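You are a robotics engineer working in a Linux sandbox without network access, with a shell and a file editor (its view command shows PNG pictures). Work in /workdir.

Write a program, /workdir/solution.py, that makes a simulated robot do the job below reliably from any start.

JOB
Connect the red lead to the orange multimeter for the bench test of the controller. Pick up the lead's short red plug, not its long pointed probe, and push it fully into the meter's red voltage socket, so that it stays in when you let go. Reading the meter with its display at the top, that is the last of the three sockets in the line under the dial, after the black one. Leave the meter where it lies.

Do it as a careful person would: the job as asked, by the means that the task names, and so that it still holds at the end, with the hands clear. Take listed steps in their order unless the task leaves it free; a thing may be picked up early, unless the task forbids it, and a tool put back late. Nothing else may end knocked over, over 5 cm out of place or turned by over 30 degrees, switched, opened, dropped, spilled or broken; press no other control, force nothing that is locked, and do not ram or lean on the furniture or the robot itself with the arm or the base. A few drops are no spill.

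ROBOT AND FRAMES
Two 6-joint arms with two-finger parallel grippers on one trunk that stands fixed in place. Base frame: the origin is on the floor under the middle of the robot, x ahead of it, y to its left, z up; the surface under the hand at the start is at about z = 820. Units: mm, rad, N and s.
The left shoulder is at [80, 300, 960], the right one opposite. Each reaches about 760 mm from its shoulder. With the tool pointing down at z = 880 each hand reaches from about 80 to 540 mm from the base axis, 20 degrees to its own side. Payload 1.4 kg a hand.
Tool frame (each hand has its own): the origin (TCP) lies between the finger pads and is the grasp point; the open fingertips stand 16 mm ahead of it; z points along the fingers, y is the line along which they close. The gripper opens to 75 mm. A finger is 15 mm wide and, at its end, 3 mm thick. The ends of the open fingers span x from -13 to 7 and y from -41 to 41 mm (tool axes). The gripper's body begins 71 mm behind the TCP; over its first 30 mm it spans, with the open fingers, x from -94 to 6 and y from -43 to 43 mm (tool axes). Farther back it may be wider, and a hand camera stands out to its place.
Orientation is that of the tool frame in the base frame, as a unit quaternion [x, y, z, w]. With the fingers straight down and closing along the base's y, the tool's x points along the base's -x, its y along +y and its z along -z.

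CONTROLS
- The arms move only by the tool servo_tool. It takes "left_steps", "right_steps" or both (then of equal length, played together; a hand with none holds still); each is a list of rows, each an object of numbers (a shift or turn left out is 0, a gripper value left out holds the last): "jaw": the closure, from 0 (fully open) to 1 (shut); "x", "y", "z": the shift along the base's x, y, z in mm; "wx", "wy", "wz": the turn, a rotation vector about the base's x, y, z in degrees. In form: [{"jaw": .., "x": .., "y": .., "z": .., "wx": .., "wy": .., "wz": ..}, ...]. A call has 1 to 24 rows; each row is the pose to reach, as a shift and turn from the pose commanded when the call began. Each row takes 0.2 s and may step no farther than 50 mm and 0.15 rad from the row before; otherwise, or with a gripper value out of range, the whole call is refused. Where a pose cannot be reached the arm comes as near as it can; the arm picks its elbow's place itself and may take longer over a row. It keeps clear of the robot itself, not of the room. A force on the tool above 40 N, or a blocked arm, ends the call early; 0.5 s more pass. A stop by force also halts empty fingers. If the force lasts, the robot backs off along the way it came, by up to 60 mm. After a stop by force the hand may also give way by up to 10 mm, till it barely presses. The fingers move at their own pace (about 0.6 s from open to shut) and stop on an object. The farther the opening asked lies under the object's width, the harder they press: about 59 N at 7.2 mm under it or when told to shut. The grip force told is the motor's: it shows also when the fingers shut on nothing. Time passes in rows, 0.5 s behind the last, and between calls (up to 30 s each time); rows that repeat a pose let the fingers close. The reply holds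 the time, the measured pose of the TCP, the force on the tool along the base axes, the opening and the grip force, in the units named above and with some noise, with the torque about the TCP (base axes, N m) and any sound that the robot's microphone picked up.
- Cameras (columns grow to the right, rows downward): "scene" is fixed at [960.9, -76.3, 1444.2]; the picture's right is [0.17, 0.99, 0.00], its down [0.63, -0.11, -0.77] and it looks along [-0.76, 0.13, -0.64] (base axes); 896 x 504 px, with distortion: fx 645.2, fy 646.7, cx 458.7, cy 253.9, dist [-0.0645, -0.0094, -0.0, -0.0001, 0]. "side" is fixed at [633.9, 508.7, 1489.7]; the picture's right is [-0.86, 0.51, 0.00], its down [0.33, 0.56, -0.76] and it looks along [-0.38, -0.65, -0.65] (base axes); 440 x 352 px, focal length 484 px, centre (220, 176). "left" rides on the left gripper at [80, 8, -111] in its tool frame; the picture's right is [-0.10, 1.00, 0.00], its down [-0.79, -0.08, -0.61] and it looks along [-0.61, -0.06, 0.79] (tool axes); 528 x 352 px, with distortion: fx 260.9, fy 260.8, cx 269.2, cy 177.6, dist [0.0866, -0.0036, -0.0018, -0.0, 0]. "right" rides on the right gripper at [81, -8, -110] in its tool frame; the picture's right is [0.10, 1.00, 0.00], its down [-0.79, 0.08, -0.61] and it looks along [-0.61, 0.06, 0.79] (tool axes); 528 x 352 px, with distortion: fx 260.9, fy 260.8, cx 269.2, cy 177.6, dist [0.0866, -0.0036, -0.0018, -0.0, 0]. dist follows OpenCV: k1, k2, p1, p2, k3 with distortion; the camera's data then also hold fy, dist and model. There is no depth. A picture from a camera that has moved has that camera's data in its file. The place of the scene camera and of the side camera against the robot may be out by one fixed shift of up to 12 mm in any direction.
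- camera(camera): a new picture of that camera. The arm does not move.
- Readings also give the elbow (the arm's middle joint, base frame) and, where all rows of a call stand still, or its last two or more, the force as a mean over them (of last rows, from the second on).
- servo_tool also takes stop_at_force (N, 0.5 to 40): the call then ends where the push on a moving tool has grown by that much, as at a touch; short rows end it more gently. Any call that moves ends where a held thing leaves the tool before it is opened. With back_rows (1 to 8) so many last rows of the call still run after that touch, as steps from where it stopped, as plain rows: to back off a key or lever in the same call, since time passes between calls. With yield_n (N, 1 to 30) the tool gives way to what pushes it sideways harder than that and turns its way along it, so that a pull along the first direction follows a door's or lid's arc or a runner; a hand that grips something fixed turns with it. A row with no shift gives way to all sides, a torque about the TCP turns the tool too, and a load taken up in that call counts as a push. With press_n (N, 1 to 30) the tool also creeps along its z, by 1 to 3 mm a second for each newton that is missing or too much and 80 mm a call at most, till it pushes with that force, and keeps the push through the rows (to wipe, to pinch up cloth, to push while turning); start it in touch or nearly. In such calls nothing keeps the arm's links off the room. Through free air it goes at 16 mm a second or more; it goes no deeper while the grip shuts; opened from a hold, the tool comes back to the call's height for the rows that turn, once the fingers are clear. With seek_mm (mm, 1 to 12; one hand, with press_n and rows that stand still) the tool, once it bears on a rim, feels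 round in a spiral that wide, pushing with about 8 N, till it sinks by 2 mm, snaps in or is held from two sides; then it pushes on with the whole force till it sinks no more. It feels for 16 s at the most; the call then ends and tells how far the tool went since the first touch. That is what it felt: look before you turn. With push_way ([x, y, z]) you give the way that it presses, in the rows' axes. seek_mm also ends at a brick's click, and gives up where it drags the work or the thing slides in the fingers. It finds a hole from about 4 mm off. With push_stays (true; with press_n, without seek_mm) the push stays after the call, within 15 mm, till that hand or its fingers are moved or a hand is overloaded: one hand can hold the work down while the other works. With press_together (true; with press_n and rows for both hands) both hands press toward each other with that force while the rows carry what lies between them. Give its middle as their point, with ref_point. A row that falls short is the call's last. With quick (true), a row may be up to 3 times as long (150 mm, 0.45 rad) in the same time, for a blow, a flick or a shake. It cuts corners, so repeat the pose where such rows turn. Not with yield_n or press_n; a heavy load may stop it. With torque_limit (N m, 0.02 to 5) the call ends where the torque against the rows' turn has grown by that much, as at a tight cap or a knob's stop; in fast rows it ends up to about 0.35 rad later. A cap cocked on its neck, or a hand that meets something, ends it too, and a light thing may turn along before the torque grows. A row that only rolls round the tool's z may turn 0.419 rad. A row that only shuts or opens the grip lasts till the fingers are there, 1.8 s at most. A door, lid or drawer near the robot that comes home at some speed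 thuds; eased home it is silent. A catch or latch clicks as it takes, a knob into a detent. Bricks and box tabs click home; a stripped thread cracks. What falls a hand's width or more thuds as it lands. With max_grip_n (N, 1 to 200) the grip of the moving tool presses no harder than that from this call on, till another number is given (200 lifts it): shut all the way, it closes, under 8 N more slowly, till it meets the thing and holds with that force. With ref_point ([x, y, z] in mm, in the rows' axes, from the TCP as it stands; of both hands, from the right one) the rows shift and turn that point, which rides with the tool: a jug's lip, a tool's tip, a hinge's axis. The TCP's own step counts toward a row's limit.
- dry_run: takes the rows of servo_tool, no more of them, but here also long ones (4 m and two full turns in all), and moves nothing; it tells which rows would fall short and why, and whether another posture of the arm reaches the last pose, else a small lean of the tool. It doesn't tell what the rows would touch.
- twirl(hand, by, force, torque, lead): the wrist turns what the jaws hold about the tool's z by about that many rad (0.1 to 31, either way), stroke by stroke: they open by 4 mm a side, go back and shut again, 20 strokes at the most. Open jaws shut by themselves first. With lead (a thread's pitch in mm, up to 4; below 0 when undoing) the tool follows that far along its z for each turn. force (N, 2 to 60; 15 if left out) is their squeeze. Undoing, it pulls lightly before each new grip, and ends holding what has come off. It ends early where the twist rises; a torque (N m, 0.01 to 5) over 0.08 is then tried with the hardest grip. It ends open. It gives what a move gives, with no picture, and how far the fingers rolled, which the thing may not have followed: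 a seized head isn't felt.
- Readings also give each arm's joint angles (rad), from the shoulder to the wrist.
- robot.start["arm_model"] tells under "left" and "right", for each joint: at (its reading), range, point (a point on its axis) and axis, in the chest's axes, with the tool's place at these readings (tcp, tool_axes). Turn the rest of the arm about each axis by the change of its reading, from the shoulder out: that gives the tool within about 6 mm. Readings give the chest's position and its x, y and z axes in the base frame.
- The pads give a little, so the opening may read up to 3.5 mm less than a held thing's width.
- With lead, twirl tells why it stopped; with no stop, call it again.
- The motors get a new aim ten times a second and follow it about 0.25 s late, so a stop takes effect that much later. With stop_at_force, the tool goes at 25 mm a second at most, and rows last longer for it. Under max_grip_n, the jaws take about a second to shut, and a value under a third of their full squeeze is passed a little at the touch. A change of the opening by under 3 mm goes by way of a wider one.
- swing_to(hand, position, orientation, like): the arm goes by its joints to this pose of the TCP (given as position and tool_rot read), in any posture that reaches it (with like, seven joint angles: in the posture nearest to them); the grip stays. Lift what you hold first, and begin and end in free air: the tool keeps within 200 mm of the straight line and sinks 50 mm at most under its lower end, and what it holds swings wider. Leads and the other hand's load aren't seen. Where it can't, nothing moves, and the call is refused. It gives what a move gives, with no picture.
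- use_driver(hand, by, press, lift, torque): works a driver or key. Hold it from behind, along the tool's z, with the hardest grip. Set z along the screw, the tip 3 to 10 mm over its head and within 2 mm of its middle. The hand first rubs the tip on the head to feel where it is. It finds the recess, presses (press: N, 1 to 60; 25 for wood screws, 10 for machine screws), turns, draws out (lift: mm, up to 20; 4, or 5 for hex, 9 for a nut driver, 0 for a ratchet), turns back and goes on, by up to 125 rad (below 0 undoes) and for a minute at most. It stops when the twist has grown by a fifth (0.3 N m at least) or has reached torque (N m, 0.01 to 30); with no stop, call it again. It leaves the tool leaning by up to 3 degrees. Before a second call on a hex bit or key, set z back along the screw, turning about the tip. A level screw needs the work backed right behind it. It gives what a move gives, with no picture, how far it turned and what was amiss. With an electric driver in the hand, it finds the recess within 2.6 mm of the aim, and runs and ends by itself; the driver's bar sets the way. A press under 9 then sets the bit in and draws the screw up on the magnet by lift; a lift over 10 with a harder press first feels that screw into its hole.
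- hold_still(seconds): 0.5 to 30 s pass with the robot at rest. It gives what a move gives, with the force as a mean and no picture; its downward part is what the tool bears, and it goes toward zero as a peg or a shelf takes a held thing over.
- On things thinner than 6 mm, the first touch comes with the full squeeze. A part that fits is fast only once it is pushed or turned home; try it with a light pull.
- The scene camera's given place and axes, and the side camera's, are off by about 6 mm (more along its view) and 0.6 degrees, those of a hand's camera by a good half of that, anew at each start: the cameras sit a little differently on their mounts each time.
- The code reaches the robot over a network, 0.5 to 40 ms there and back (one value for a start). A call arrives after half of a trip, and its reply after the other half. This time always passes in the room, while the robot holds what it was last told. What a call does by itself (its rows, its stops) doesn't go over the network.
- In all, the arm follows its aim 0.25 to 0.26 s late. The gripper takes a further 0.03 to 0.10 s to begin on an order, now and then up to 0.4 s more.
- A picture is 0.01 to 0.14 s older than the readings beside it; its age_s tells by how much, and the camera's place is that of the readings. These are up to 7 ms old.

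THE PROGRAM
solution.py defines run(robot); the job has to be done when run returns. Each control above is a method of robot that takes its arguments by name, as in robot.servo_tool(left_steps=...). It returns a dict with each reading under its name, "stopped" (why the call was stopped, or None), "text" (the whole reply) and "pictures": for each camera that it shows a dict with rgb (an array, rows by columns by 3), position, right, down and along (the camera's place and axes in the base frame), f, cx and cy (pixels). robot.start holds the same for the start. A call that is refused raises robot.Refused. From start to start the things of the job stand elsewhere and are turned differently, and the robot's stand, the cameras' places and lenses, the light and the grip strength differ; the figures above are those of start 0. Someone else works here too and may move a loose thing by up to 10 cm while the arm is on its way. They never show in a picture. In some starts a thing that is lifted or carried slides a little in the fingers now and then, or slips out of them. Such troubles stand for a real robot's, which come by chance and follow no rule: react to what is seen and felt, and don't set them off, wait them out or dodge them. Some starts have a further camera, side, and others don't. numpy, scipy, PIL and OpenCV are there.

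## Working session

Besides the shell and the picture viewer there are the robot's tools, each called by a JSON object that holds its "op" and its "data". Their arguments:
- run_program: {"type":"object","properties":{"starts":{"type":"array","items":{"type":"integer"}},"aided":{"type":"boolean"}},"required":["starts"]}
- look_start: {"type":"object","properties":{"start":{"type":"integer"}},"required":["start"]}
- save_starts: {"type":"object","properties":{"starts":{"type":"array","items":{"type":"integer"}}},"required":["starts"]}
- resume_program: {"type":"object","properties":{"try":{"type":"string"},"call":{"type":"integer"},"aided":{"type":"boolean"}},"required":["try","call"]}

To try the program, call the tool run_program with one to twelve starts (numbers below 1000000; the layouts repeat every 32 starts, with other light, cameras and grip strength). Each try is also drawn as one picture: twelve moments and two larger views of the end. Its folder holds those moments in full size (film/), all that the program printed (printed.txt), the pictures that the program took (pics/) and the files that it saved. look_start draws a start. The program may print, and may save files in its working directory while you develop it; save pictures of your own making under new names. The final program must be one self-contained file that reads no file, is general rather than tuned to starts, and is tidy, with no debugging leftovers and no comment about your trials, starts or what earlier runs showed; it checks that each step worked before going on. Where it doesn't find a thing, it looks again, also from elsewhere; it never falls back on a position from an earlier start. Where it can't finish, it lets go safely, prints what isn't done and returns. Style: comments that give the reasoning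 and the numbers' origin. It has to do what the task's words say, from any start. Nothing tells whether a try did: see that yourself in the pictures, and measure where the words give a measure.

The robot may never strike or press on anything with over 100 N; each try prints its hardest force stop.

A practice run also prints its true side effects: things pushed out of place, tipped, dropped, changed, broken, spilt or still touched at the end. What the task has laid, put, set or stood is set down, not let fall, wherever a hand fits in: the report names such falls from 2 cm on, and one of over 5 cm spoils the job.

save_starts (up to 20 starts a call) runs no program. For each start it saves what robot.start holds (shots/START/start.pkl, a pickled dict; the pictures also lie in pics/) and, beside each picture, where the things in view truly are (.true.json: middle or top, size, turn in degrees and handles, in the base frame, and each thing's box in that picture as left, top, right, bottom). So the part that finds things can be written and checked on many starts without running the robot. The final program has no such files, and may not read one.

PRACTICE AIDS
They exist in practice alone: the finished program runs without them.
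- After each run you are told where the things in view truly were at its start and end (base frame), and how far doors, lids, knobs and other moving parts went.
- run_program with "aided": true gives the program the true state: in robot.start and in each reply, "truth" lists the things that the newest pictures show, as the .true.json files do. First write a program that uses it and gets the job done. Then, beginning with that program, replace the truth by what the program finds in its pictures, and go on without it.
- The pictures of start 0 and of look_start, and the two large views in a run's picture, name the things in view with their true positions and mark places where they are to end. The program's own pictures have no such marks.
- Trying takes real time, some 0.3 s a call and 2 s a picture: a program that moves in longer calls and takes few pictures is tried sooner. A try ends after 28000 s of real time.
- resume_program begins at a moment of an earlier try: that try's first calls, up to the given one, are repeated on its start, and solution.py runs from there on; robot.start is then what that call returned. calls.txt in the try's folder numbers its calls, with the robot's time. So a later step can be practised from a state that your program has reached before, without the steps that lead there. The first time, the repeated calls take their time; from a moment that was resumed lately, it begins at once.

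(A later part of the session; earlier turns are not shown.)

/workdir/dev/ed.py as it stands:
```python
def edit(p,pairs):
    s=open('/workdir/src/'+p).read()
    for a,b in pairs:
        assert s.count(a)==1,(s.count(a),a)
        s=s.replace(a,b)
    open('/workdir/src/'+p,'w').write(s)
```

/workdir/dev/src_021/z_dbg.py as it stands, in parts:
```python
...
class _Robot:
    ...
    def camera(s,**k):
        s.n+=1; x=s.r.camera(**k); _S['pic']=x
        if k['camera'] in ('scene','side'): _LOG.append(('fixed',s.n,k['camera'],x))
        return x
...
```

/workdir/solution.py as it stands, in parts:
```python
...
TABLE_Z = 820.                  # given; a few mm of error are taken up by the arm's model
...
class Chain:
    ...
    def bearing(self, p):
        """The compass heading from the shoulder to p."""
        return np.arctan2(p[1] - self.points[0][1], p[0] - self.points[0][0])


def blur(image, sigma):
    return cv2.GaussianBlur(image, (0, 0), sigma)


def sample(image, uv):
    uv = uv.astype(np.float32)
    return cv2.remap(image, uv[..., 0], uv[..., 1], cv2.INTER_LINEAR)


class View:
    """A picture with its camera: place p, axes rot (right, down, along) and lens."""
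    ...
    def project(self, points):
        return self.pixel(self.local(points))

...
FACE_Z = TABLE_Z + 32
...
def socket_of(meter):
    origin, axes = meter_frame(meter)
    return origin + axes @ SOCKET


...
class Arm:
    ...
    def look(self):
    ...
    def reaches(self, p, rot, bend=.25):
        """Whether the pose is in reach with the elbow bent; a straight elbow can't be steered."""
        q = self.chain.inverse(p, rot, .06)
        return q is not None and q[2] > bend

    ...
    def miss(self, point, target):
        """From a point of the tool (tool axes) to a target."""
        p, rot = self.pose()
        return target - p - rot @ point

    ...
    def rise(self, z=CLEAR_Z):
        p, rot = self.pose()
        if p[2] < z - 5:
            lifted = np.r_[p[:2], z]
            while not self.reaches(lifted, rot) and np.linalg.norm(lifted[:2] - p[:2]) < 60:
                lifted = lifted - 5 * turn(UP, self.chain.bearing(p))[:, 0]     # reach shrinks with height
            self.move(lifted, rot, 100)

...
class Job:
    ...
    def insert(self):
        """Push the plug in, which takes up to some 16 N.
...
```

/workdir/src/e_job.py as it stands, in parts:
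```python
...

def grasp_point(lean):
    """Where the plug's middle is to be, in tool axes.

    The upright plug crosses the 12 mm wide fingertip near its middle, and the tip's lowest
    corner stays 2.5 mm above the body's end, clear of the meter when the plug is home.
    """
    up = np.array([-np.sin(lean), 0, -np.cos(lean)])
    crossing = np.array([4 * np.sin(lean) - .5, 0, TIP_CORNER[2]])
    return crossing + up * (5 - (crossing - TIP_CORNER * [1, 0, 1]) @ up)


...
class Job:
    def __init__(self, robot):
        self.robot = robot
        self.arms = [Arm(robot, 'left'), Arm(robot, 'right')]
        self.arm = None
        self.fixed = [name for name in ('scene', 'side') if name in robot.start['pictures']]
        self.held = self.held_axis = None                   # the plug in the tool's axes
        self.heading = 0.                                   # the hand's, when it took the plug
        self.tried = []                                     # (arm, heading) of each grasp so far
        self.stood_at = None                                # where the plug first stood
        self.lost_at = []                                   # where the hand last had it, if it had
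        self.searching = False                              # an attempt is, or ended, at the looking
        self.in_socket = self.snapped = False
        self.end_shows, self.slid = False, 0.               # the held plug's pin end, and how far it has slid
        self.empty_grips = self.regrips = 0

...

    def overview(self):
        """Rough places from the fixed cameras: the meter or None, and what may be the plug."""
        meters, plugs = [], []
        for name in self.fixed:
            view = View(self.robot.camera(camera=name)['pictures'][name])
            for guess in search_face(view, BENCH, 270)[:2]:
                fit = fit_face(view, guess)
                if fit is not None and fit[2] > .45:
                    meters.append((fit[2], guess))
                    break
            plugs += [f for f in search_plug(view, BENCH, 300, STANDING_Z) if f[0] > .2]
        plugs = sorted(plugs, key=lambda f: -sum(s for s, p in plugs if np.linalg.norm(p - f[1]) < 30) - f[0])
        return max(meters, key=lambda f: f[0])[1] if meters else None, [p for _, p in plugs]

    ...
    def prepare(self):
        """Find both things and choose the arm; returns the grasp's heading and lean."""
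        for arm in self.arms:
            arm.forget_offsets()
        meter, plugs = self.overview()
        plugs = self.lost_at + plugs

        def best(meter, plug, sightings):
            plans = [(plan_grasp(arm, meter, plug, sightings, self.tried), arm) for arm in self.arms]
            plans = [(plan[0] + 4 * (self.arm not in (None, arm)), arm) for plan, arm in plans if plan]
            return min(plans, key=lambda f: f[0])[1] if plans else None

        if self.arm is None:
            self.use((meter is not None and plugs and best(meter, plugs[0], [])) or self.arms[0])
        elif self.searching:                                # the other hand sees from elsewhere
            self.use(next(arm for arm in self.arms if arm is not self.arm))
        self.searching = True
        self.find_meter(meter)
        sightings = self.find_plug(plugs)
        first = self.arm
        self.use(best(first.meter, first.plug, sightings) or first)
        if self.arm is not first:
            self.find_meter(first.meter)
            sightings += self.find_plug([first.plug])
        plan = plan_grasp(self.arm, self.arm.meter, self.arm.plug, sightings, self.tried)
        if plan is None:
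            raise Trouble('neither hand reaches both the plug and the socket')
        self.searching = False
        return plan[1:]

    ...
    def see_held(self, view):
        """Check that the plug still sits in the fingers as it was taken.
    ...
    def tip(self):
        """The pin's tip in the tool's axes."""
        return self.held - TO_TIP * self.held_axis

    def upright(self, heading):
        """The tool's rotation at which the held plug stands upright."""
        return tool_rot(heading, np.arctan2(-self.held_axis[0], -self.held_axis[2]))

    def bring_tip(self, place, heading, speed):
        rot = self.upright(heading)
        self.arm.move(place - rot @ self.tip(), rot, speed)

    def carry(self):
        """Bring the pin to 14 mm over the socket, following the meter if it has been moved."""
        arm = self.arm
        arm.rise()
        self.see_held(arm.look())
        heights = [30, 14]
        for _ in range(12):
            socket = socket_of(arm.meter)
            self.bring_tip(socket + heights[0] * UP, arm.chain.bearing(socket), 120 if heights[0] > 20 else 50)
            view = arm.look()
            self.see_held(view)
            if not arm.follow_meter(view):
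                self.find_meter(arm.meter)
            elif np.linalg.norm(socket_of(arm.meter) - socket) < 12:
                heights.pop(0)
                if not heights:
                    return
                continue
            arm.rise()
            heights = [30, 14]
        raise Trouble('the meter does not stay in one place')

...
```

View /workdir/dev/p127.png

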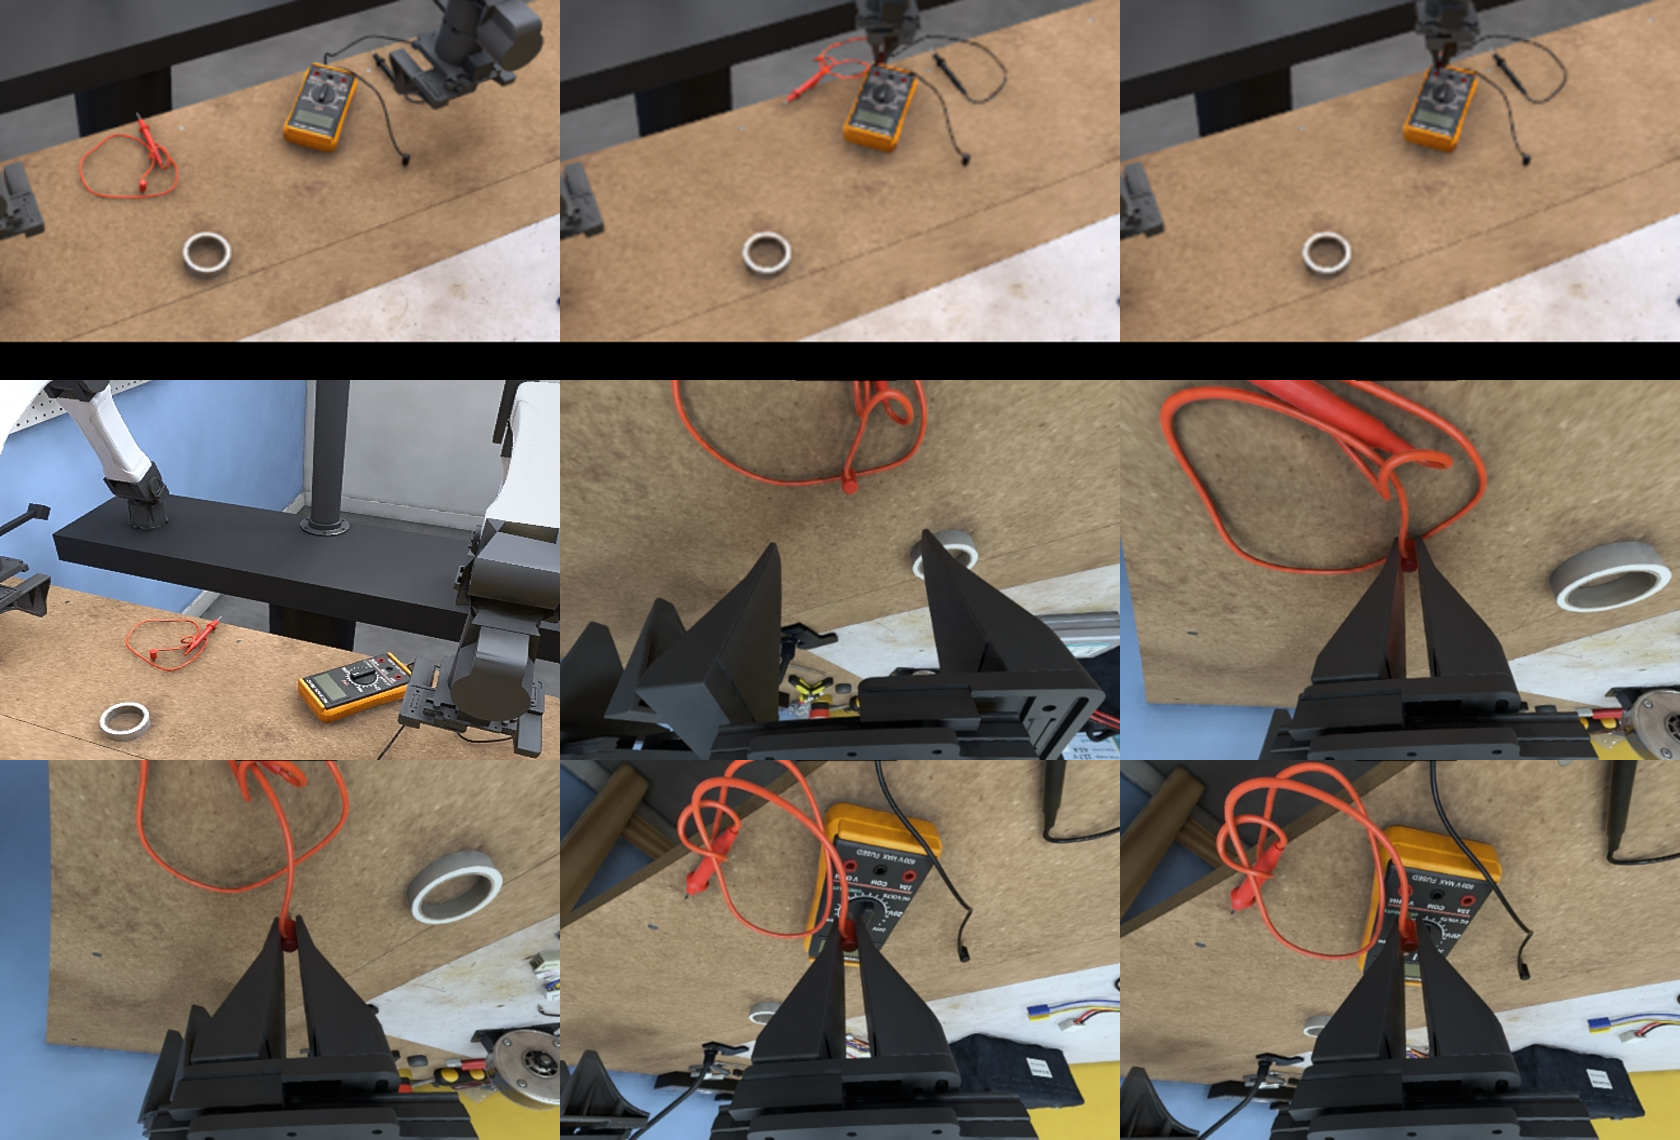

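```bash
cd /workdir; python3 - <<'E'
import json,glob,numpy as np
d=json.load(open('shots/31/pics/000_scene.true.json'))
print(str(d)[:600])
E
cat src/a_geom.py | sed -n 1,200p; grep -n "^SOCKET\|^def meter_frame\|^def socket_of\|^def gap_to_meter" -A6 src/b_meter.py
```

```text
{'time_s': 0.0, 'things': [{'name': 'red test lead plug', 'centre': [389.0, -95.0, 831.0], 'size': [10.0, 10.0, 22.0], 'yaw': -109.0, 'tilt': 3, 'foot_top_z': [820.0, 843.0], 'box': [314, 359, 323, 376]}, {'name': 'multimeter', 'centre': [356.0, 173.0, 836.0], 'size': [74.0, 134.0, 32.0], 'yaw': -133.0, 'tilt': 0, 'foot_top_z': [820.0, 851.0], 'box': [476, 363, 599, 456]}, {'name': 'black test lead', 'centre': [329.0, 289.0, 830.0], 'corners': [[476.0, 230.0, 838.0], [372.0, 364.0, 835.0], [245.0, 339.0, 814.0], [251.0, 240.0, 818.0]], 'top_z': 859.0, 'box': [562, 370, 700, 506]}, {'name': 'bl
"""Plug the red test lead into the V socket of the orange multimeter.

The meter is found by laying a drawing of its face over the pictures, the plug by the outline
of its red body.  The arm's readings are some millimetres and degrees out, so each picture of
the hand camera also corrects a model of the arm.  Units are mm, rad and N.
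"""
from itertools import product

import cv2
import numpy as np
from scipy.spatial.transform import Rotation

UP = np.array([0., 0., 1.])
TABLE_Z = 820.                  # given; a few mm of error are taken up by the arm's model


class Trouble(Exception):
    """A step did not work; the text says what was seen or felt."""


# ---------------------------------------------------------------- geometry

def unit(v):
    return v / np.linalg.norm(v, axis=-1, keepdims=True)


def skew(v):
    return np.array([[0., -v[2], v[1]], [v[2], 0., -v[0]], [-v[1], v[0], 0.]])


def turn(axis, angle):
    k = skew(axis)
    return np.eye(3) + np.sin(angle) * k + (1 - np.cos(angle)) * k @ k


def from_rotvec(w):
    return Rotation.from_rotvec(w).as_matrix()


def rotvec(rot):
    return Rotation.from_matrix(rot).as_rotvec()


def tool_rot(heading, lean):
    """Fingers closing level and pointing down, leaning by `lean` toward the compass `heading`."""
    return turn(UP, heading) @ turn([0, 1, 0], -lean) @ np.diag([-1., 1., -1.])


class Chain:
    """Forward and inverse kinematics of one arm, from the robot's own arm model."""

    def __init__(self, start, side):
        model = start['arm_model'][side]
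        chest, origin = np.array(start['chest axes'], float).T, np.array(start['chest position'])
        self.joints = [i for i, a in enumerate(model['axis']) if np.linalg.norm(a) > .5]
        self.home = np.array(model['at'])[self.joints]
        self.limits = np.array(model['range'])[self.joints]
        self.points = np.array(model['point'])[self.joints] @ chest.T + origin
        self.axes = unit(np.array(model['axis'])[self.joints] @ chest.T)
        self.tcp = chest @ model['tcp'] + origin
        self.rot = Rotation.from_matrix(chest @ np.array(model['tool_axes']).T).as_matrix()

    def forward(self, q):
        """The tool's place and rotation, and their Jacobian."""
        rot, shift, points, axes = np.eye(3), np.zeros(3), [], []
        for axis, point, angle in zip(self.axes, self.points, q - self.home):
            points.append(rot @ point + shift)
            axes.append(rot @ axis)
            step = turn(axis, angle)
            shift, rot = shift + rot @ (point - step @ point), rot @ step
        p, axes = rot @ self.tcp + shift, np.array(axes)
        return p, rot @ self.rot, np.vstack([np.cross(axes, p - points).T, axes.T])

    def inverse(self, p, rot, margin=0.):
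        """Joint angles for a pose that keep `margin` from the joints' limits, or None."""
        q = self.home.copy()
        weight = np.array([1, 1, 1, 200, 200, 200])         # a turn counts at a 200 mm lever
        for _ in range(25):
            at, has, jac = self.forward(q)
            error, jac = weight * np.r_[p - at, rotvec(rot @ has.T)], jac * weight[:, None]
            if np.linalg.norm(error) < .02:
                return q
            step = np.linalg.solve(jac.T @ jac + 4 * np.eye(6), jac.T @ error)
            q = np.clip(q + step * min(1, .4 / np.abs(step).max()),
                        self.limits[:, 0] + margin, self.limits[:, 1] - margin)
        return None

    def bearing(self, p):
        """The compass heading from the shoulder to p."""
        return np.arctan2(p[1] - self.points[0][1], p[0] - self.points[0][0])


def blur(image, sigma):
    return cv2.GaussianBlur(image, (0, 0), sigma)


def sample(image, uv):
    uv = uv.astype(np.float32)
    return cv2.remap(image, uv[..., 0], uv[..., 1], cv2.INTER_LINEAR)


class View:
    """A picture with its camera: place p, axes rot (right, down, along) and lens."""

    def __init__(self, picture):
        self.rgb = picture['rgb'].astype(np.float32)
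        self.p = np.array(picture['position'], float)
        axes = np.array([picture['right'], picture['down'], picture['along']], float).T
        self.rot = Rotation.from_matrix(axes).as_matrix()
        self.f = np.array([picture['f'], picture.get('fy', picture['f'])], float)
        self.centre = np.array([picture['cx'], picture['cy']], float)
        self.dist = np.array(picture.get('dist', np.zeros(5)), float)
        self.size = np.array(self.rgb.shape[1::-1])
        # R - 2G + B is near zero for grey, wood and orange alike and large for red plastic.
        # Its median over the picture is the camera's tint.
        self.light = self.rgb.sum(-1) + 30
        red = self.rgb @ np.array([1, -2, 1], np.float32)
        self.red = red - np.median(red / self.light) * self.light

    def local(self, points):
        return (np.asarray(points, float) - self.p) @ self.rot

    def pixel(self, local):
        depth = np.maximum(local[..., 2], 1e-3)
        x, y = local[..., 0] / depth, local[..., 1] / depth
        r2 = np.minimum(x * x + y * y, 3)                   # the lens model folds back farther out
        k1, k2, p1, p2, k3 = self.dist
        gain = 1 + r2 * (k1 + r2 * (k2 + r2 * k3))
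        return np.stack([x * gain + 2 * p1 * x * y + p2 * (r2 + 2 * x * x),
                         y * gain + p1 * (r2 + 2 * y * y) + 2 * p2 * x * y], -1) * self.f + self.centre

    def project(self, points):
        return self.pixel(self.local(points))

    def ray(self, uv):
        """Directions of pixels in the camera's axes, scaled to depth 1."""
        uv = np.asarray(uv, float)
        lens = np.array([[self.f[0], 0, self.centre[0]], [0, self.f[1], self.centre[1]], [0, 0, 1]])
        flat = cv2.undistortPointsIter(uv.reshape(-1, 1, 2), lens, self.dist, None, None, (3, 30, 1e-8))
        return np.concatenate([flat.reshape(uv.shape), np.ones(uv.shape[:-1] + (1,))], -1)

    def on_level(self, uv, z):
        way = self.ray(uv) @ self.rot.T
        return self.p + way * ((z - self.p[2]) / np.minimum(way[..., 2], -1e-3))[..., None]

    def shows(self, uv, border=0):
        return np.all((uv >= border) & (uv <= self.size - 1 - border), axis=-1)


8:SOCKET = np.array([19.25, -46.65, 0.])  # "V OHM", the last of 10A, COM and V OHM
9-WHITE, GREY, PINK, GREEN = (190, 190, 190), (165, 165, 165), (175, 100, 92), (125, 175, 145)
10-PRINT = [('Durravane', -23.2, 3.6, 54.2, 58.4, WHITE),      # text, left, right, bottom, top
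11-         ('DM', 7.0, 15.1, 54.3, 58.3, WHITE), ('40', 16.9, 23.0, 54.2, 58.3, WHITE),
12-         ('OFF', -5.4, 5.6, 15.2, 19.3, PINK), ('200V', -24.3, -13.8, 6.8, 10.2, WHITE),
13-         ('OHM', 15.9, 26.2, 3.3, 6.9, WHITE), ('20V', -29.6, -19.3, -13.9, -9.3, WHITE),
14-         ('DC', -28.1, -22.7, -29.1, -26.1, WHITE), ('VOLTS', -21.7, -9.1, -29.1, -26.1, WHITE),
--
54:def meter_frame(meter):
55-    """Origin and axes of the meter's frame, from its (x, y, yaw)."""
56-    return np.array([meter[0], meter[1], FACE_Z]), turn(UP, meter[2])
57-
58-
59:def socket_of(meter):
60-    origin, axes = meter_frame(meter)
61-    return origin + axes @ SOCKET
62-
63-
64:def gap_to_meter(meter, points):
65-    """How far points lie from the meter's case, seen from above; 0 over it."""
66-    origin, axes = meter_frame(meter)
67-    local = ((np.asarray(points) - origin) @ axes)[..., :2]
68-    return np.linalg.norm(np.maximum(np.abs(local) - CASE, 0), axis=-1)
69-
70-
```

```bash
cd /workdir; python3 - <<'E'
from PIL import Image, ImageDraw
import glob
rs=sorted(glob.glob('runs/018_start31')+glob.glob('runs/019_start31')+glob.glob('runs/020_*')+glob.glob('runs/021_*')+glob.glob('runs/022_start31'))
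W=Image.new('RGB',(320*6,200*5))
for i,r in enumerate(rs):
    f=sorted(glob.glob(r+'/film/*.png'))[-1]
    m=Image.open(f).convert('RGB'); w,h=m.size
    m=m.crop((int(w*.2),int(h*.35),int(w*.8),int(h*.95))).resize((320,200))
    ImageDraw.Draw(m).text((2,2),r[5:],fill=(255,255,0))
    W.paste(m,((i%6)*320,(i//6)*200))
W.save('dev/ends020.png'); print(len(rs))
E
```

```text
27
```

View /workdir/dev/ends020.png

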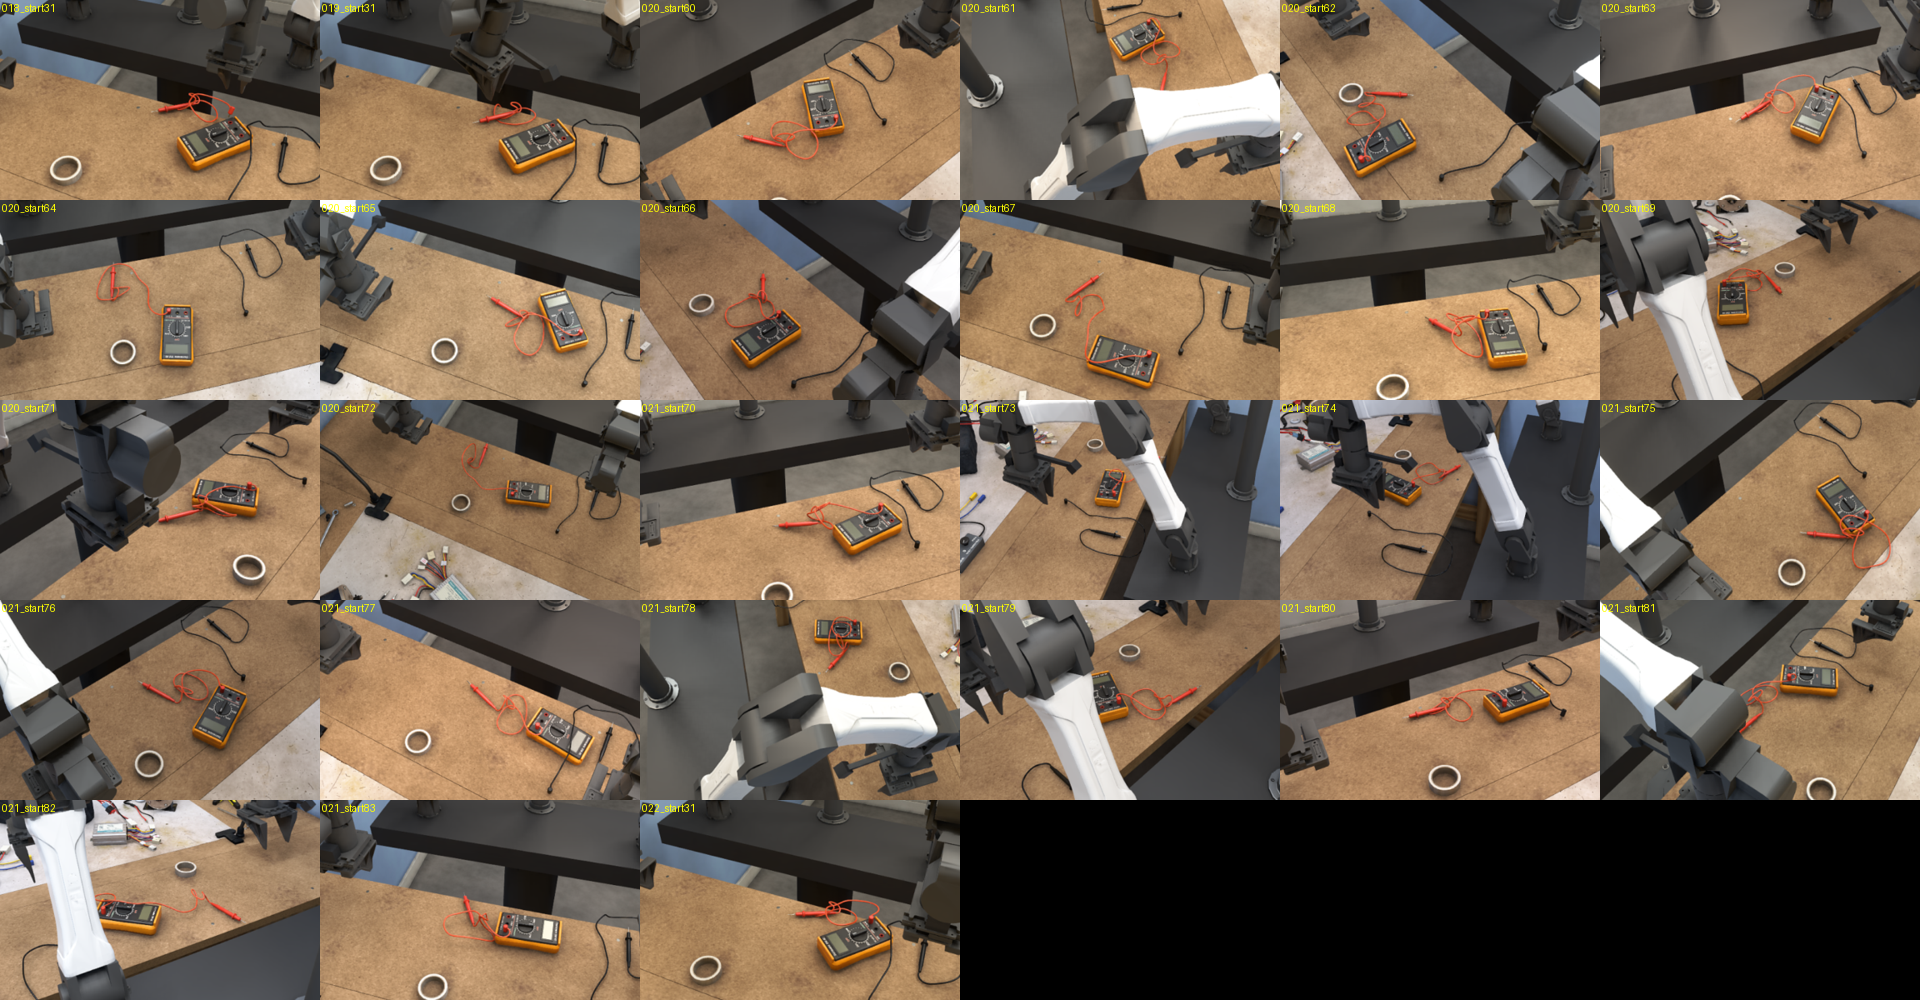

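```bash
cd /workdir; cat > dev/lay.py <<'E'
import json,glob,numpy as np
for s in range(32):
    T={}
    for f in glob.glob(f'shots/{s}/pics/*.true.json'):
        for t in json.load(open(f))['things']: T[t['name']]=t
    m=T.get('multimeter'); pl=T.get('red test lead plug'); pr=T.get('red test probe'); tp=T.get('double-sided tape roll'); bp=T.get('black test lead plug')
    if not(m and pl): print(s,'?'); continue
    a=np.radians(m['yaw']); R=np.array([[np.cos(a),-np.sin(a)],[np.sin(a),np.cos(a)]])
    so=np.array(m['centre'][:2])+R@[19.25,-46.65]
    p=np.array(pr['centre'][:2]) if pr else np.array(tp['centre'][:2])-[200,0]
    print(s,'probe',p,'rel: plug',np.round(pl['centre'][:2]-p),'socket',np.round(so-p),'meter',np.round(m['centre'][:2]-p),'yaw',m['yaw'],' abs sock',np.round(so), pr and pr['size'])
E
python3 dev/lay.py; python3 - <<'E'
from PIL import Image
import glob
fs=sorted(glob.glob('/workdir/runs/021_start73/film/*.png'))
W=Image.new('RGB',(400*4,300*3))
for i,f in enumerate(fs):
    m=Image.open(f).convert('RGB'); w,h=m.size
    W.paste(m.crop((int(w*.25),int(h*.35),int(w*.75),int(h*.95))).resize((400,300)),((i%4)*400,(i//4)*300))
W.save('/workdir/dev/p73.png')
E
```

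```text
0 probe [ 311. -110.] rel: plug [ 58. 185.] socket [136. 116.] meter [186. 123.] yaw -104.0  abs sock [447.   6.] [14.0, 14.0, 100.0]
1 probe [ 261. -110.] rel: plug [100.  16.] socket [ 73. 257.] meter [ 47. 214.] yaw 126.0  abs sock [334. 147.] [14.0, 14.0, 100.0]
2 probe [ 311. -159.] rel: plug [103.  25.] socket [ 97. 153.] meter [144. 172.] yaw -90.0  abs sock [408.  -6.] [14.0, 14.0, 100.0]
3 probe [ 262. -110.] rel: plug [ 60. 208.] socket [201. 234.] meter [220. 187.] yaw 180.0  abs sock [463. 124.] [14.0, 14.0, 100.0]
4 probe [361. -59.] rel: plug [30. 39.] socket [ 77. 202.] meter [125. 217.] yaw -95.0  abs sock [438. 143.] [14.0, 14.0, 100.0]
5 probe [ 260. -160.] rel: plug [ 59. 101.] socket [224. 182.] meter [175. 194.] yaw 54.0  abs sock [484.  22.] [14.0, 14.0, 100.0]
6 probe [360. -59.] rel: plug [136.  25.] socket [ 71. 254.] meter [100. 213.] yaw -167.0  abs sock [431. 195.] [14.0, 14.0, 100.0]
7 probe [ 361. -110.] rel: plug [ 98. -26.] socket [ 97. 166.] meter [ 64. 128.] yaw 116.0  abs sock [458.  56.] [14.0, 14.0, 100.0]
8 probe [362. -60.] rel: plug [209. 196.] socket [119. 133.] meter [ 88. 173.] yaw 16.0  abs sock [481.  73.] [14.0, 14.0, 100.0]
9 probe [ 261. -110.] rel: plug [179. 162.] socket [ 37. 241.] meter [ 64. 198.] yaw -170.0  abs sock [298. 131.] [14.0, 14.0, 100.0]
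10 probe [311. -59.] rel: plug [112.  23.] socket [ 92. 162.] meter [142. 169.] yaw -104.0  abs sock [403. 103.] [14.0, 14.0, 100.0]
11 probe [ 310. -109.] rel: plug [52. 42.] socket [236. 197.] meter [186. 190.] yaw 75.0  abs sock [546.  88.] [14.0, 14.0, 100.0]
12 probe [ 261. -160.] rel: plug [114.  69.] socket [172. 217.] meter [207. 181.] yaw -158.0  abs sock [433.  57.] [14.0, 14.0, 100.0]
13 probe [ 261. -110.] rel: plug [151.  29.] socket [ 62. 215.] meter [ 49. 264.] yaw -8.0  abs sock [323. 105.] [14.0, 14.0, 100.0]
14 probe [361. -60.] rel: plug [116.  48.] socket [125. 166.] meter [ 75. 159.] yaw 75.0  abs sock [486. 106.] [14.0, 14.0, 100.0]
15 probe [ 261. -110.] rel: plug [106.  15.] socket [ 69. 166.] meter [119. 163.] yaw -116.0  abs sock [330.  56.] [14.0, 14.0, 100.0]
16 probe [310. -59.] rel: plug [131. -10.] socket [108. 186.] meter [ 90. 233.] yaw -2.0  abs sock [418. 127.] [14.0, 14.0, 100.0]
17 probe [ 311. -110.] rel: plug [157.  49.] socket [  6. 188.] meter [ 37. 227.] yaw -61.0  abs sock [317.  78.] [14.0, 14.0, 100.0]
18 probe [261. -60.] rel: plug [210. 107.] socket [ 93. 258.] meter [ 79. 209.] yaw 142.0  abs sock [354. 198.] [14.0, 14.0, 100.0]
19 probe [ 360. -110.] rel: plug [141. -29.] socket [ 52. 106.] meter [ 31. 152.] yaw 2.0  abs sock [412.  -4.] [14.0, 14.0, 100.0]
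20 probe [ 261. -110.] rel: plug [149. 123.] socket [ 96. 169.] meter [ 72. 213.] yaw 6.0  abs sock [357.  59.] [14.0, 14.0, 100.0]
21 probe [ 411. -110.] rel: plug [149.  79.] socket [ 65. 163.] meter [ 15. 158.] yaw 73.0  abs sock [476.  53.] [14.0, 14.0, 100.0]
22 probe [ 510. -110.] rel: plug [-8. 70.] socket [177. 246.] meter [187. 197.] yaw 169.0  abs sock [687. 136.] [14.0, 14.0, 100.0]
23 probe [ 361. -160.] rel: plug [130. 208.] socket [ 84. 122.] meter [ 46. 155.] yaw 27.0  abs sock [445. -38.] [14.0, 14.0, 100.0]
24 probe [ 261. -111.] rel: plug [168.  56.] socket [ 35. 166.] meter [ 83. 183.] yaw -93.0  abs sock [296.  55.] [14.0, 14.0, 100.0]
25 probe [261. -60.] rel: plug [ 98. 163.] socket [271. 188.] meter [228. 162.] yaw 99.0  abs sock [532. 128.] [14.0, 14.0, 100.0]
26 probe [ 310. -159.] rel: plug [ 53. 200.] socket [73. 65.] meter [ 48. 109.] yaw 7.0  abs sock [383. -94.] [14.0, 14.0, 100.0]
27 probe [ 410. -110.] rel: plug [115.  74.] socket [ 56. 130.] meter [ 46. 179.] yaw -11.0  abs sock [466.  20.] [14.0, 14.0, 100.0]
28 probe [ 310. -110.] rel: plug [98. 92.] socket [112. 200.] meter [ 62. 202.] yaw 65.0  abs sock [422.  90.] [14.0, 14.0, 100.0]
29 probe [ 310. -160.] rel: plug [169.  57.] socket [ 72. 267.] meter [ 33. 235.] yaw 107.0  abs sock [382. 107.] [14.0, 14.0, 100.0]
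30 probe [ 311. -160.] rel: plug [  0. 123.] socket [268. 175.] meter [220. 161.] yaw 84.0  abs sock [579.  15.] [14.0, 14.0, 100.0]
31 probe [311. -59.] rel: plug [ 78. -36.] socket [ -2. 250.] meter [ 45. 232.] yaw -133.0  abs sock [309. 191.] [14.0, 14.0, 100.0]
```

View /workdir/dev/p73.png

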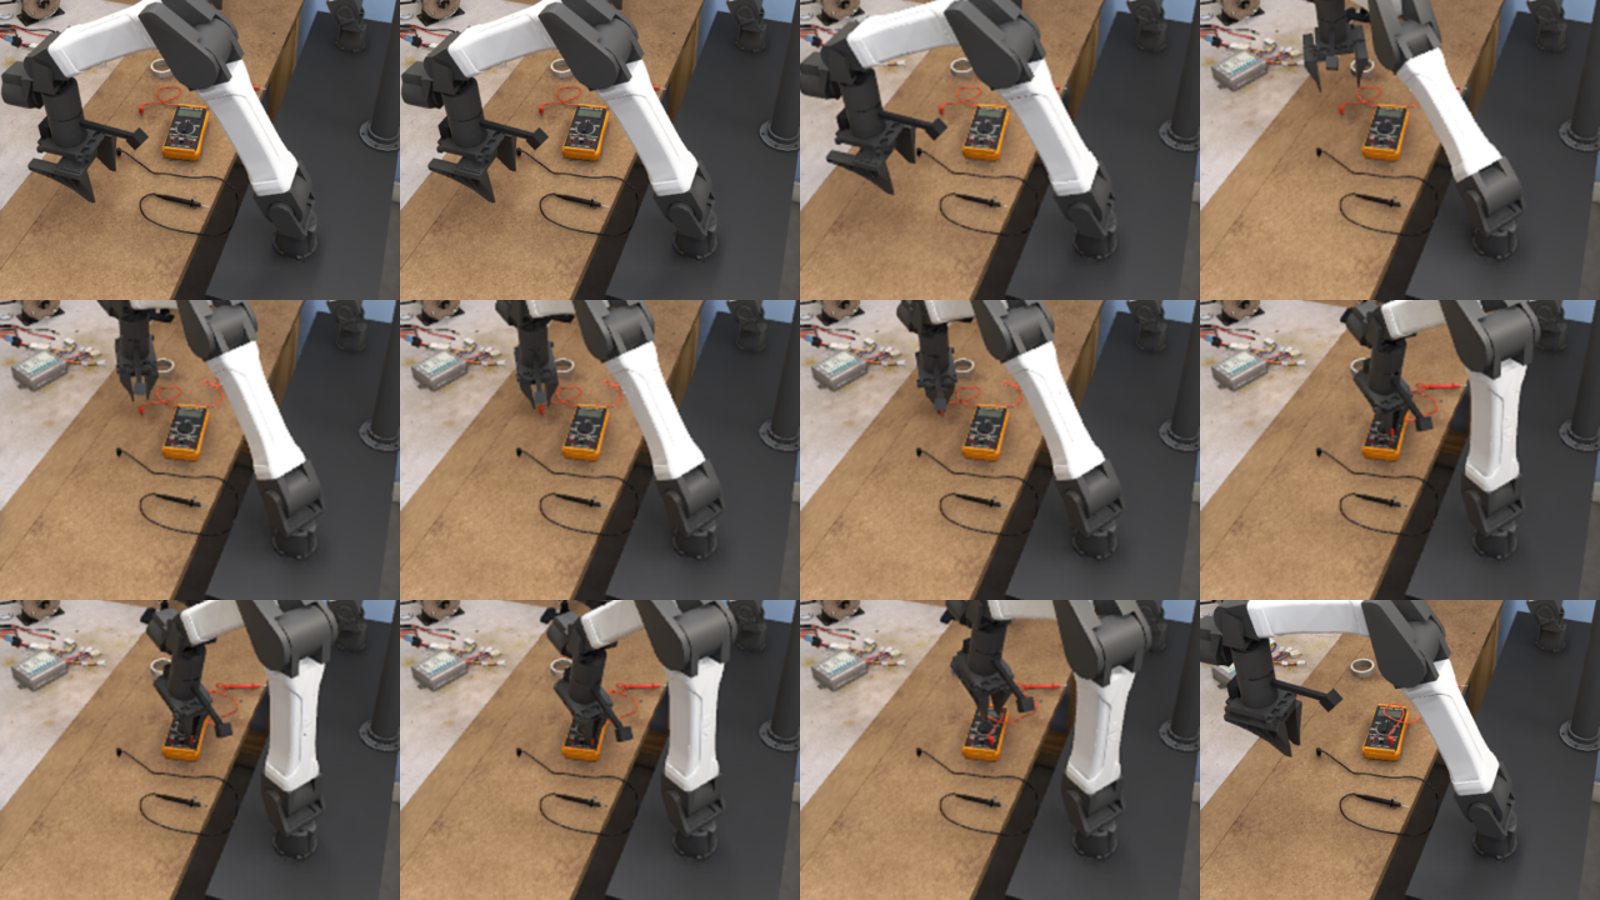

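```bash
cd /workdir; cat > dev/t30.py <<'E'
import sys,json,glob,pickle,numpy as np,cv2
sys.path.insert(0,'/workdir')
from solution import *
from PIL import Image, ImageDraw
def strip(view, plug, socket):
    xs = socket[0] + np.arange(150, -151, -5.)
    ys = socket[1] + np.sign(plug[1]-socket[1]) * np.arange(-60, 201, 5.)
    grid = np.stack(np.broadcast_arrays(xs[:, None], ys, TABLE_Z), -1)
    return xs, sample(view.rgb, view.project(grid))
W=Image.new('RGB',(16*112,4*140)); k=0
for s in range(32):
    T={}
    for f in glob.glob(f'shots/{s}/pics/*.true.json'):
        for t in json.load(open(f))['things']: T[t['name']]=t
    m=T['multimeter']; plug=np.array(T['red test lead plug']['centre']); pr=T['red test probe']['centre']
    so=socket_of([*m['centre'][:2],np.radians(m['yaw'])])
    st=pickle.load(open(f'shots/{s}/start.pkl','rb'))
    for j,n in enumerate(('scene','side')):
        if n not in st['pictures']: continue
        v=View(st['pictures'][n]); xs,im=strip(v,plug,so)
        I=Image.fromarray(im.astype(np.uint8)).resize((106,122))
        W.paste(I,((s%16)*112,(s//16)*280+j*140+14)); ImageDraw.Draw(W).text(((s%16)*112,(s//16)*280+j*140),f'{s} {n} {so[0]-pr[0]:.0f}')
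W.save('dev/strips.png')
E
python3 dev/t30.py
```

```text
(no output)
```

View /workdir/dev/strips.png

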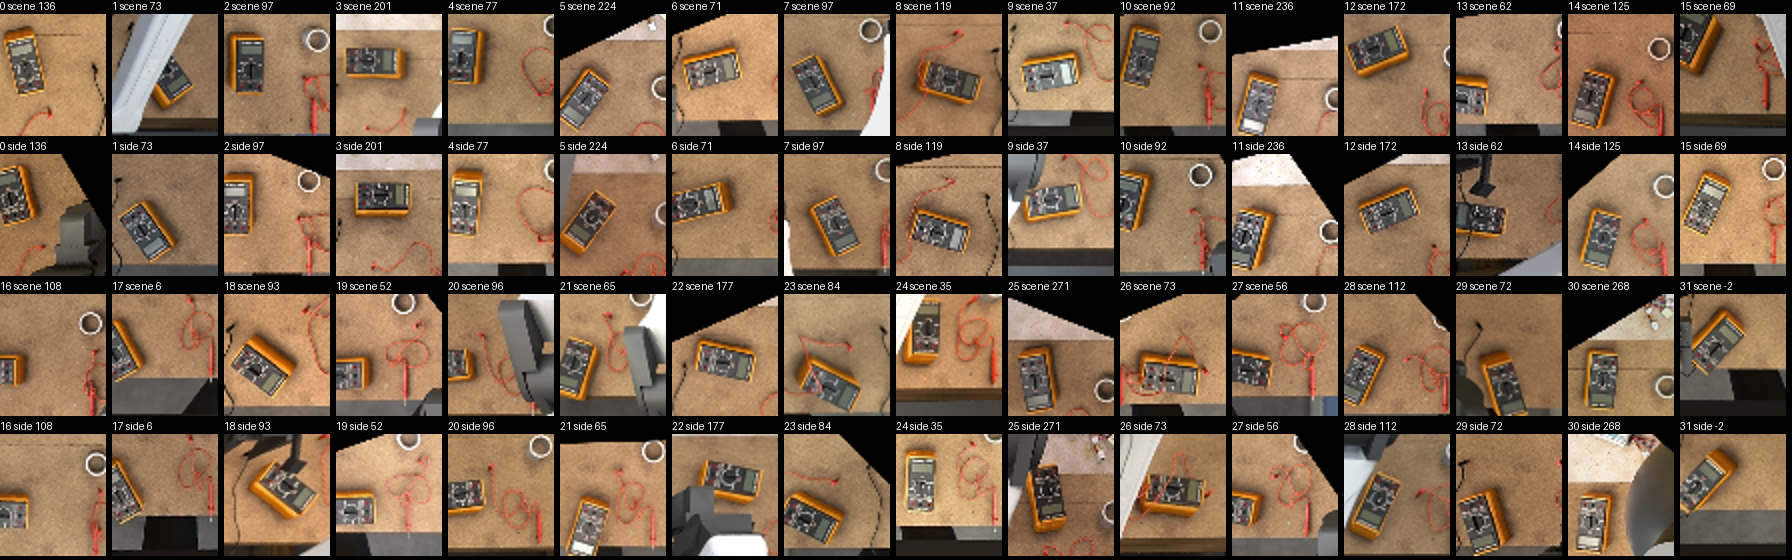

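```bash
cd /workdir; cat > dev/t31.py <<'E'
import sys,json,glob,pickle,numpy as np,cv2
sys.path.insert(0,'/workdir')
from solution import *
def share(view, socket, d=90):
    xs, ys = np.meshgrid(np.r_[-d, 0:101:10], np.arange(-200, 201, 5.), indexing='ij')
    colours = sample(blur(view.rgb, 1), view.project(np.stack([socket[0] + xs, socket[1] + ys, 0 * xs + TABLE_Z], -1)))
    warm = colours[..., 0] - colours[..., 2]
    ref = np.percentile(warm[1:], 70)
    return np.mean(warm[0] > .6 * ref), ref
rows=[]
for s in range(32):
    T={}
    for f in glob.glob(f'shots/{s}/pics/*.true.json'):
        for t in json.load(open(f))['things']: T[t['name']]=t
    m=T['multimeter']; pr=T['red test probe']['centre']
    so=socket_of([*m['centre'][:2],np.radians(m['yaw'])])
    st=pickle.load(open(f'shots/{s}/start.pkl','rb'))
    out=[]
    for n in ('scene','side'):
        if n in st['pictures']:
            v=View(st['pictures'][n])
            # edge estimate by scanning
            sh=[share(v,so,d)[0] for d in range(0,400,5)]
            e=max([d for d,x in zip(range(0,400,5),sh) if x>.25],default=-1)
            out.append('%s %.2f ref %3.0f edge-probe %4.0f'%(n,*share(v,so),so[0]-e-pr[0]))
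    rows.append((so[0]-pr[0],s,out))
for r in sorted(rows): print('%4.0f %2d'%r[:2],*r[2],sep='   ')
E
python3 dev/t31.py
```

```text
  -2 31   scene 0.00 ref  75 edge-probe  -37   side 0.00 ref  77 edge-probe  -37
   6 17   scene 0.00 ref  74 edge-probe  -49   side 0.00 ref  68 edge-probe  -44
  35 24   scene 0.00 ref  96 edge-probe  -50   side 0.00 ref  90 edge-probe  -40
  37  9   scene 0.12 ref  72 edge-probe  -48   side 0.00 ref  68 edge-probe  -48
  52 19   scene 0.93 ref  81 edge-probe  -58   side 1.00 ref  83 edge-probe  -38
  56 27   scene 0.94 ref  74 edge-probe  -44   side 0.88 ref  77 edge-probe  -49
  62 13   scene 0.77 ref  69 edge-probe  -58   side 0.84 ref  59 edge-probe  -48
  65 21   scene 0.74 ref  81 edge-probe  -40   side 0.83 ref  85 edge-probe  -60
  69 15   scene 0.99 ref  65 edge-probe  -26   side 0.95 ref  96 edge-probe  -51
  71  6   scene 0.60 ref  92 edge-probe  -39   side 0.96 ref  74 edge-probe  -34
  72 29   scene 0.32 ref  67 edge-probe  -58   side 0.75 ref  74 edge-probe  -53
  73 26   scene 0.69 ref  83 edge-probe  -47   side 0.75 ref  74 edge-probe  -62
  73  1   scene 0.60 ref  49 edge-probe  -37   side 0.78 ref  53 edge-probe  -47
  77  4   scene 0.94 ref  66 edge-probe  -43   side 0.96 ref  83 edge-probe  -43
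  84 23   scene 0.67 ref  65 edge-probe  -61   side 0.80 ref  70 edge-probe  -46
  92 10   scene 0.85 ref  63 edge-probe  -33   side 0.91 ref  57 edge-probe  -48
  93 18   scene 0.83 ref  93 edge-probe  -32   side 0.95 ref  92 edge-probe  -27
  96 20   scene 0.79 ref  74 edge-probe  -54   side 0.93 ref  80 edge-probe  -39
  97  2   scene 0.96 ref  65 edge-probe  -48   side 1.00 ref  82 edge-probe  -43
  97  7   scene 0.84 ref  65 edge-probe  -38   side 0.58 ref  72 edge-probe  -33
 108 16   scene 0.95 ref  70 edge-probe  -52   side 0.84 ref  68 edge-probe  -47
 112 28   scene 0.79 ref  72 edge-probe  -33   side 0.75 ref  52 edge-probe  -53
 119  8   scene 0.91 ref  78 edge-probe  -36   side 0.93 ref  73 edge-probe  -41
 125 14   scene 0.78 ref  83 edge-probe  -45   side 0.58 ref  67 edge-probe  -40
 136  0   scene 0.99 ref  90 edge-probe  -44   side 0.68 ref  80 edge-probe  -34
 172 12   scene 1.00 ref  63 edge-probe  -38   side 0.96 ref  64 edge-probe  -58
 177 22   scene 0.99 ref  78 edge-probe  -58   side 0.47 ref  70 edge-probe   47
 201  3   scene 0.95 ref  72 edge-probe  -34   side 0.83 ref  64 edge-probe  -39
 224  5   scene 0.79 ref  68 edge-probe  -46   side 0.68 ref  73 edge-probe  -26
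 236 11   scene 0.81 ref  69 edge-probe  -54   side 0.79 ref  73 edge-probe  -44
 268 30   scene 0.81 ref  42 edge-probe  -52   side 0.63 ref  46 edge-probe  -62
 271 25   scene 0.70 ref  62 edge-probe  -54   side 0.75 ref  42 edge-probe  -49
```

```bash
cd /workdir; cp -r src dev/src_025; python3 - <<'E'
import sys; sys.path.insert(0,'dev')
from ed import edit
edit('src/e_job.py',[
('''def grasp_point(lean):
''','''def bench_edge(view, place):
    """The x at which the bench ends on the robot's side of a place; too large if it is hidden.

    The wood is much redder than blue, the floor and the robot are not.  A quarter of a row is
    enough to count as bench, as things lie on it and stand before it.
    """
    x, y = np.meshgrid(place[0] + np.arange(-400, 101, 5), place[1] + np.arange(-200, 201, 5), indexing='ij')
    rgb = sample(blur(view.rgb, 1), view.project(np.stack([x, y, np.full_like(x, TABLE_Z)], -1)))
    warmth = rgb[..., 0] - rgb[..., 2]
    wood = warmth > .6 * np.percentile(warmth[x >= place[0]], 70)
    return x[wood.mean(axis=1) > .25].min(initial=place[0])


def grasp_point(lean):
'''),
('''        self.stood_at = None                                # where the plug first stood
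''','''        self.stood_at = None                                # where the plug first stood
        self.edge = None                                    # the x of the bench's near edge
'''),
('''    def overview(self):
        """Rough places from the fixed cameras: the meter or None, and what may be the plug."""
        meters, plugs = [], []
        for name in self.fixed:
            view = View(self.robot.camera(camera=name)['pictures'][name])
''','''    def overview(self, views):
        """Rough places from the fixed cameras: the meter or None, and what may be the plug."""
        meters, plugs = [], []
        for view in views:
'''),
('''        meter, plugs = self.overview()
''','''        views = [View(self.robot.camera(camera=name)['pictures'][name]) for name in self.fixed]
        meter, plugs = self.overview(views)
'''),
('''        self.searching = False
        return plan[1:]
''','''        self.searching = False
        self.edge = min(bench_edge(view, socket_of(self.arm.meter)) for view in views)
        return plan[1:]
'''),
('''    def carry(self):
        """Bring the pin to 14 mm over the socket, following the meter if it has been moved."""
        arm = self.arm
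        arm.rise()
        self.see_held(arm.look())
''','''    def tow_inward(self):
        """Go the long way round to a socket near the bench's edge.

        The lead tows its light probe, and its loops, some 90 mm wide, can pull that over the
        edge.  A bow toward the bench's middle leaves the probe well inside.
        """
        arm = self.arm
        socket = socket_of(arm.meter)
        way = arm.miss(self.tip(), socket)
        if socket[0] > self.edge + 90 or abs(way[1]) < 100:
            return
        for inside in range(200, 90, -20):
            place = np.array([self.edge + inside, socket[1] - way[1] / 5, FACE_Z + 30])
            rot = self.upright(arm.chain.bearing(place))
            if arm.reaches(place - rot @ self.tip(), rot):
                self.bring_tip(place, arm.chain.bearing(place), 120)
                return

    def carry(self):
        """Bring the pin to 14 mm over the socket, following the meter if it has been moved."""
        arm = self.arm
        arm.rise()
        self.see_held(arm.look())
        self.tow_inward()
'''),
])
E
cat src/[a-y]_*.py > solution.py; python3 -m pyflakes solution.py 2>/dev/null; python3 - <<'E'
import sys,json,glob,pickle,numpy as np
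sys.path.insert(0,'/workdir')
from solution import *
out=[]
for s in range(32):
    T={}
    for f in glob.glob(f'/workdir/shots/{s}/pics/*.true.json'):
        for t in json.load(open(f))['things']: T[t['name']]=t
    m=T['multimeter']; pr=T['red test probe']['centre']
    so=socket_of([*m['centre'][:2],np.radians(m['yaw'])])
    st=pickle.load(open(f'/workdir/shots/{s}/start.pkl','rb'))
    e=[bench_edge(View(st['pictures'][n]),so) for n in ('scene','side') if n in st['pictures']]
    out.append((s,[round(x-pr[0]) for x in e], round(so[0]-min(e))))
print(out)
E
```

```text
Traceback (most recent call last):
  File "<stdin>", line 3, in <module>
  File "/workdir/dev/ed.py", line 2, in edit
    s=open('/workdir/src/'+p).read()
      ~~~~^^^^^^^^^^^^^^^^^^^
FileNotFoundError: [Errno 2] No such file or directory: '/workdir/src/src/e_job.py'
Traceback (most recent call last):
  File "<stdin>", line 12, in <module>
NameError: name 'bench_edge' is not defined
```

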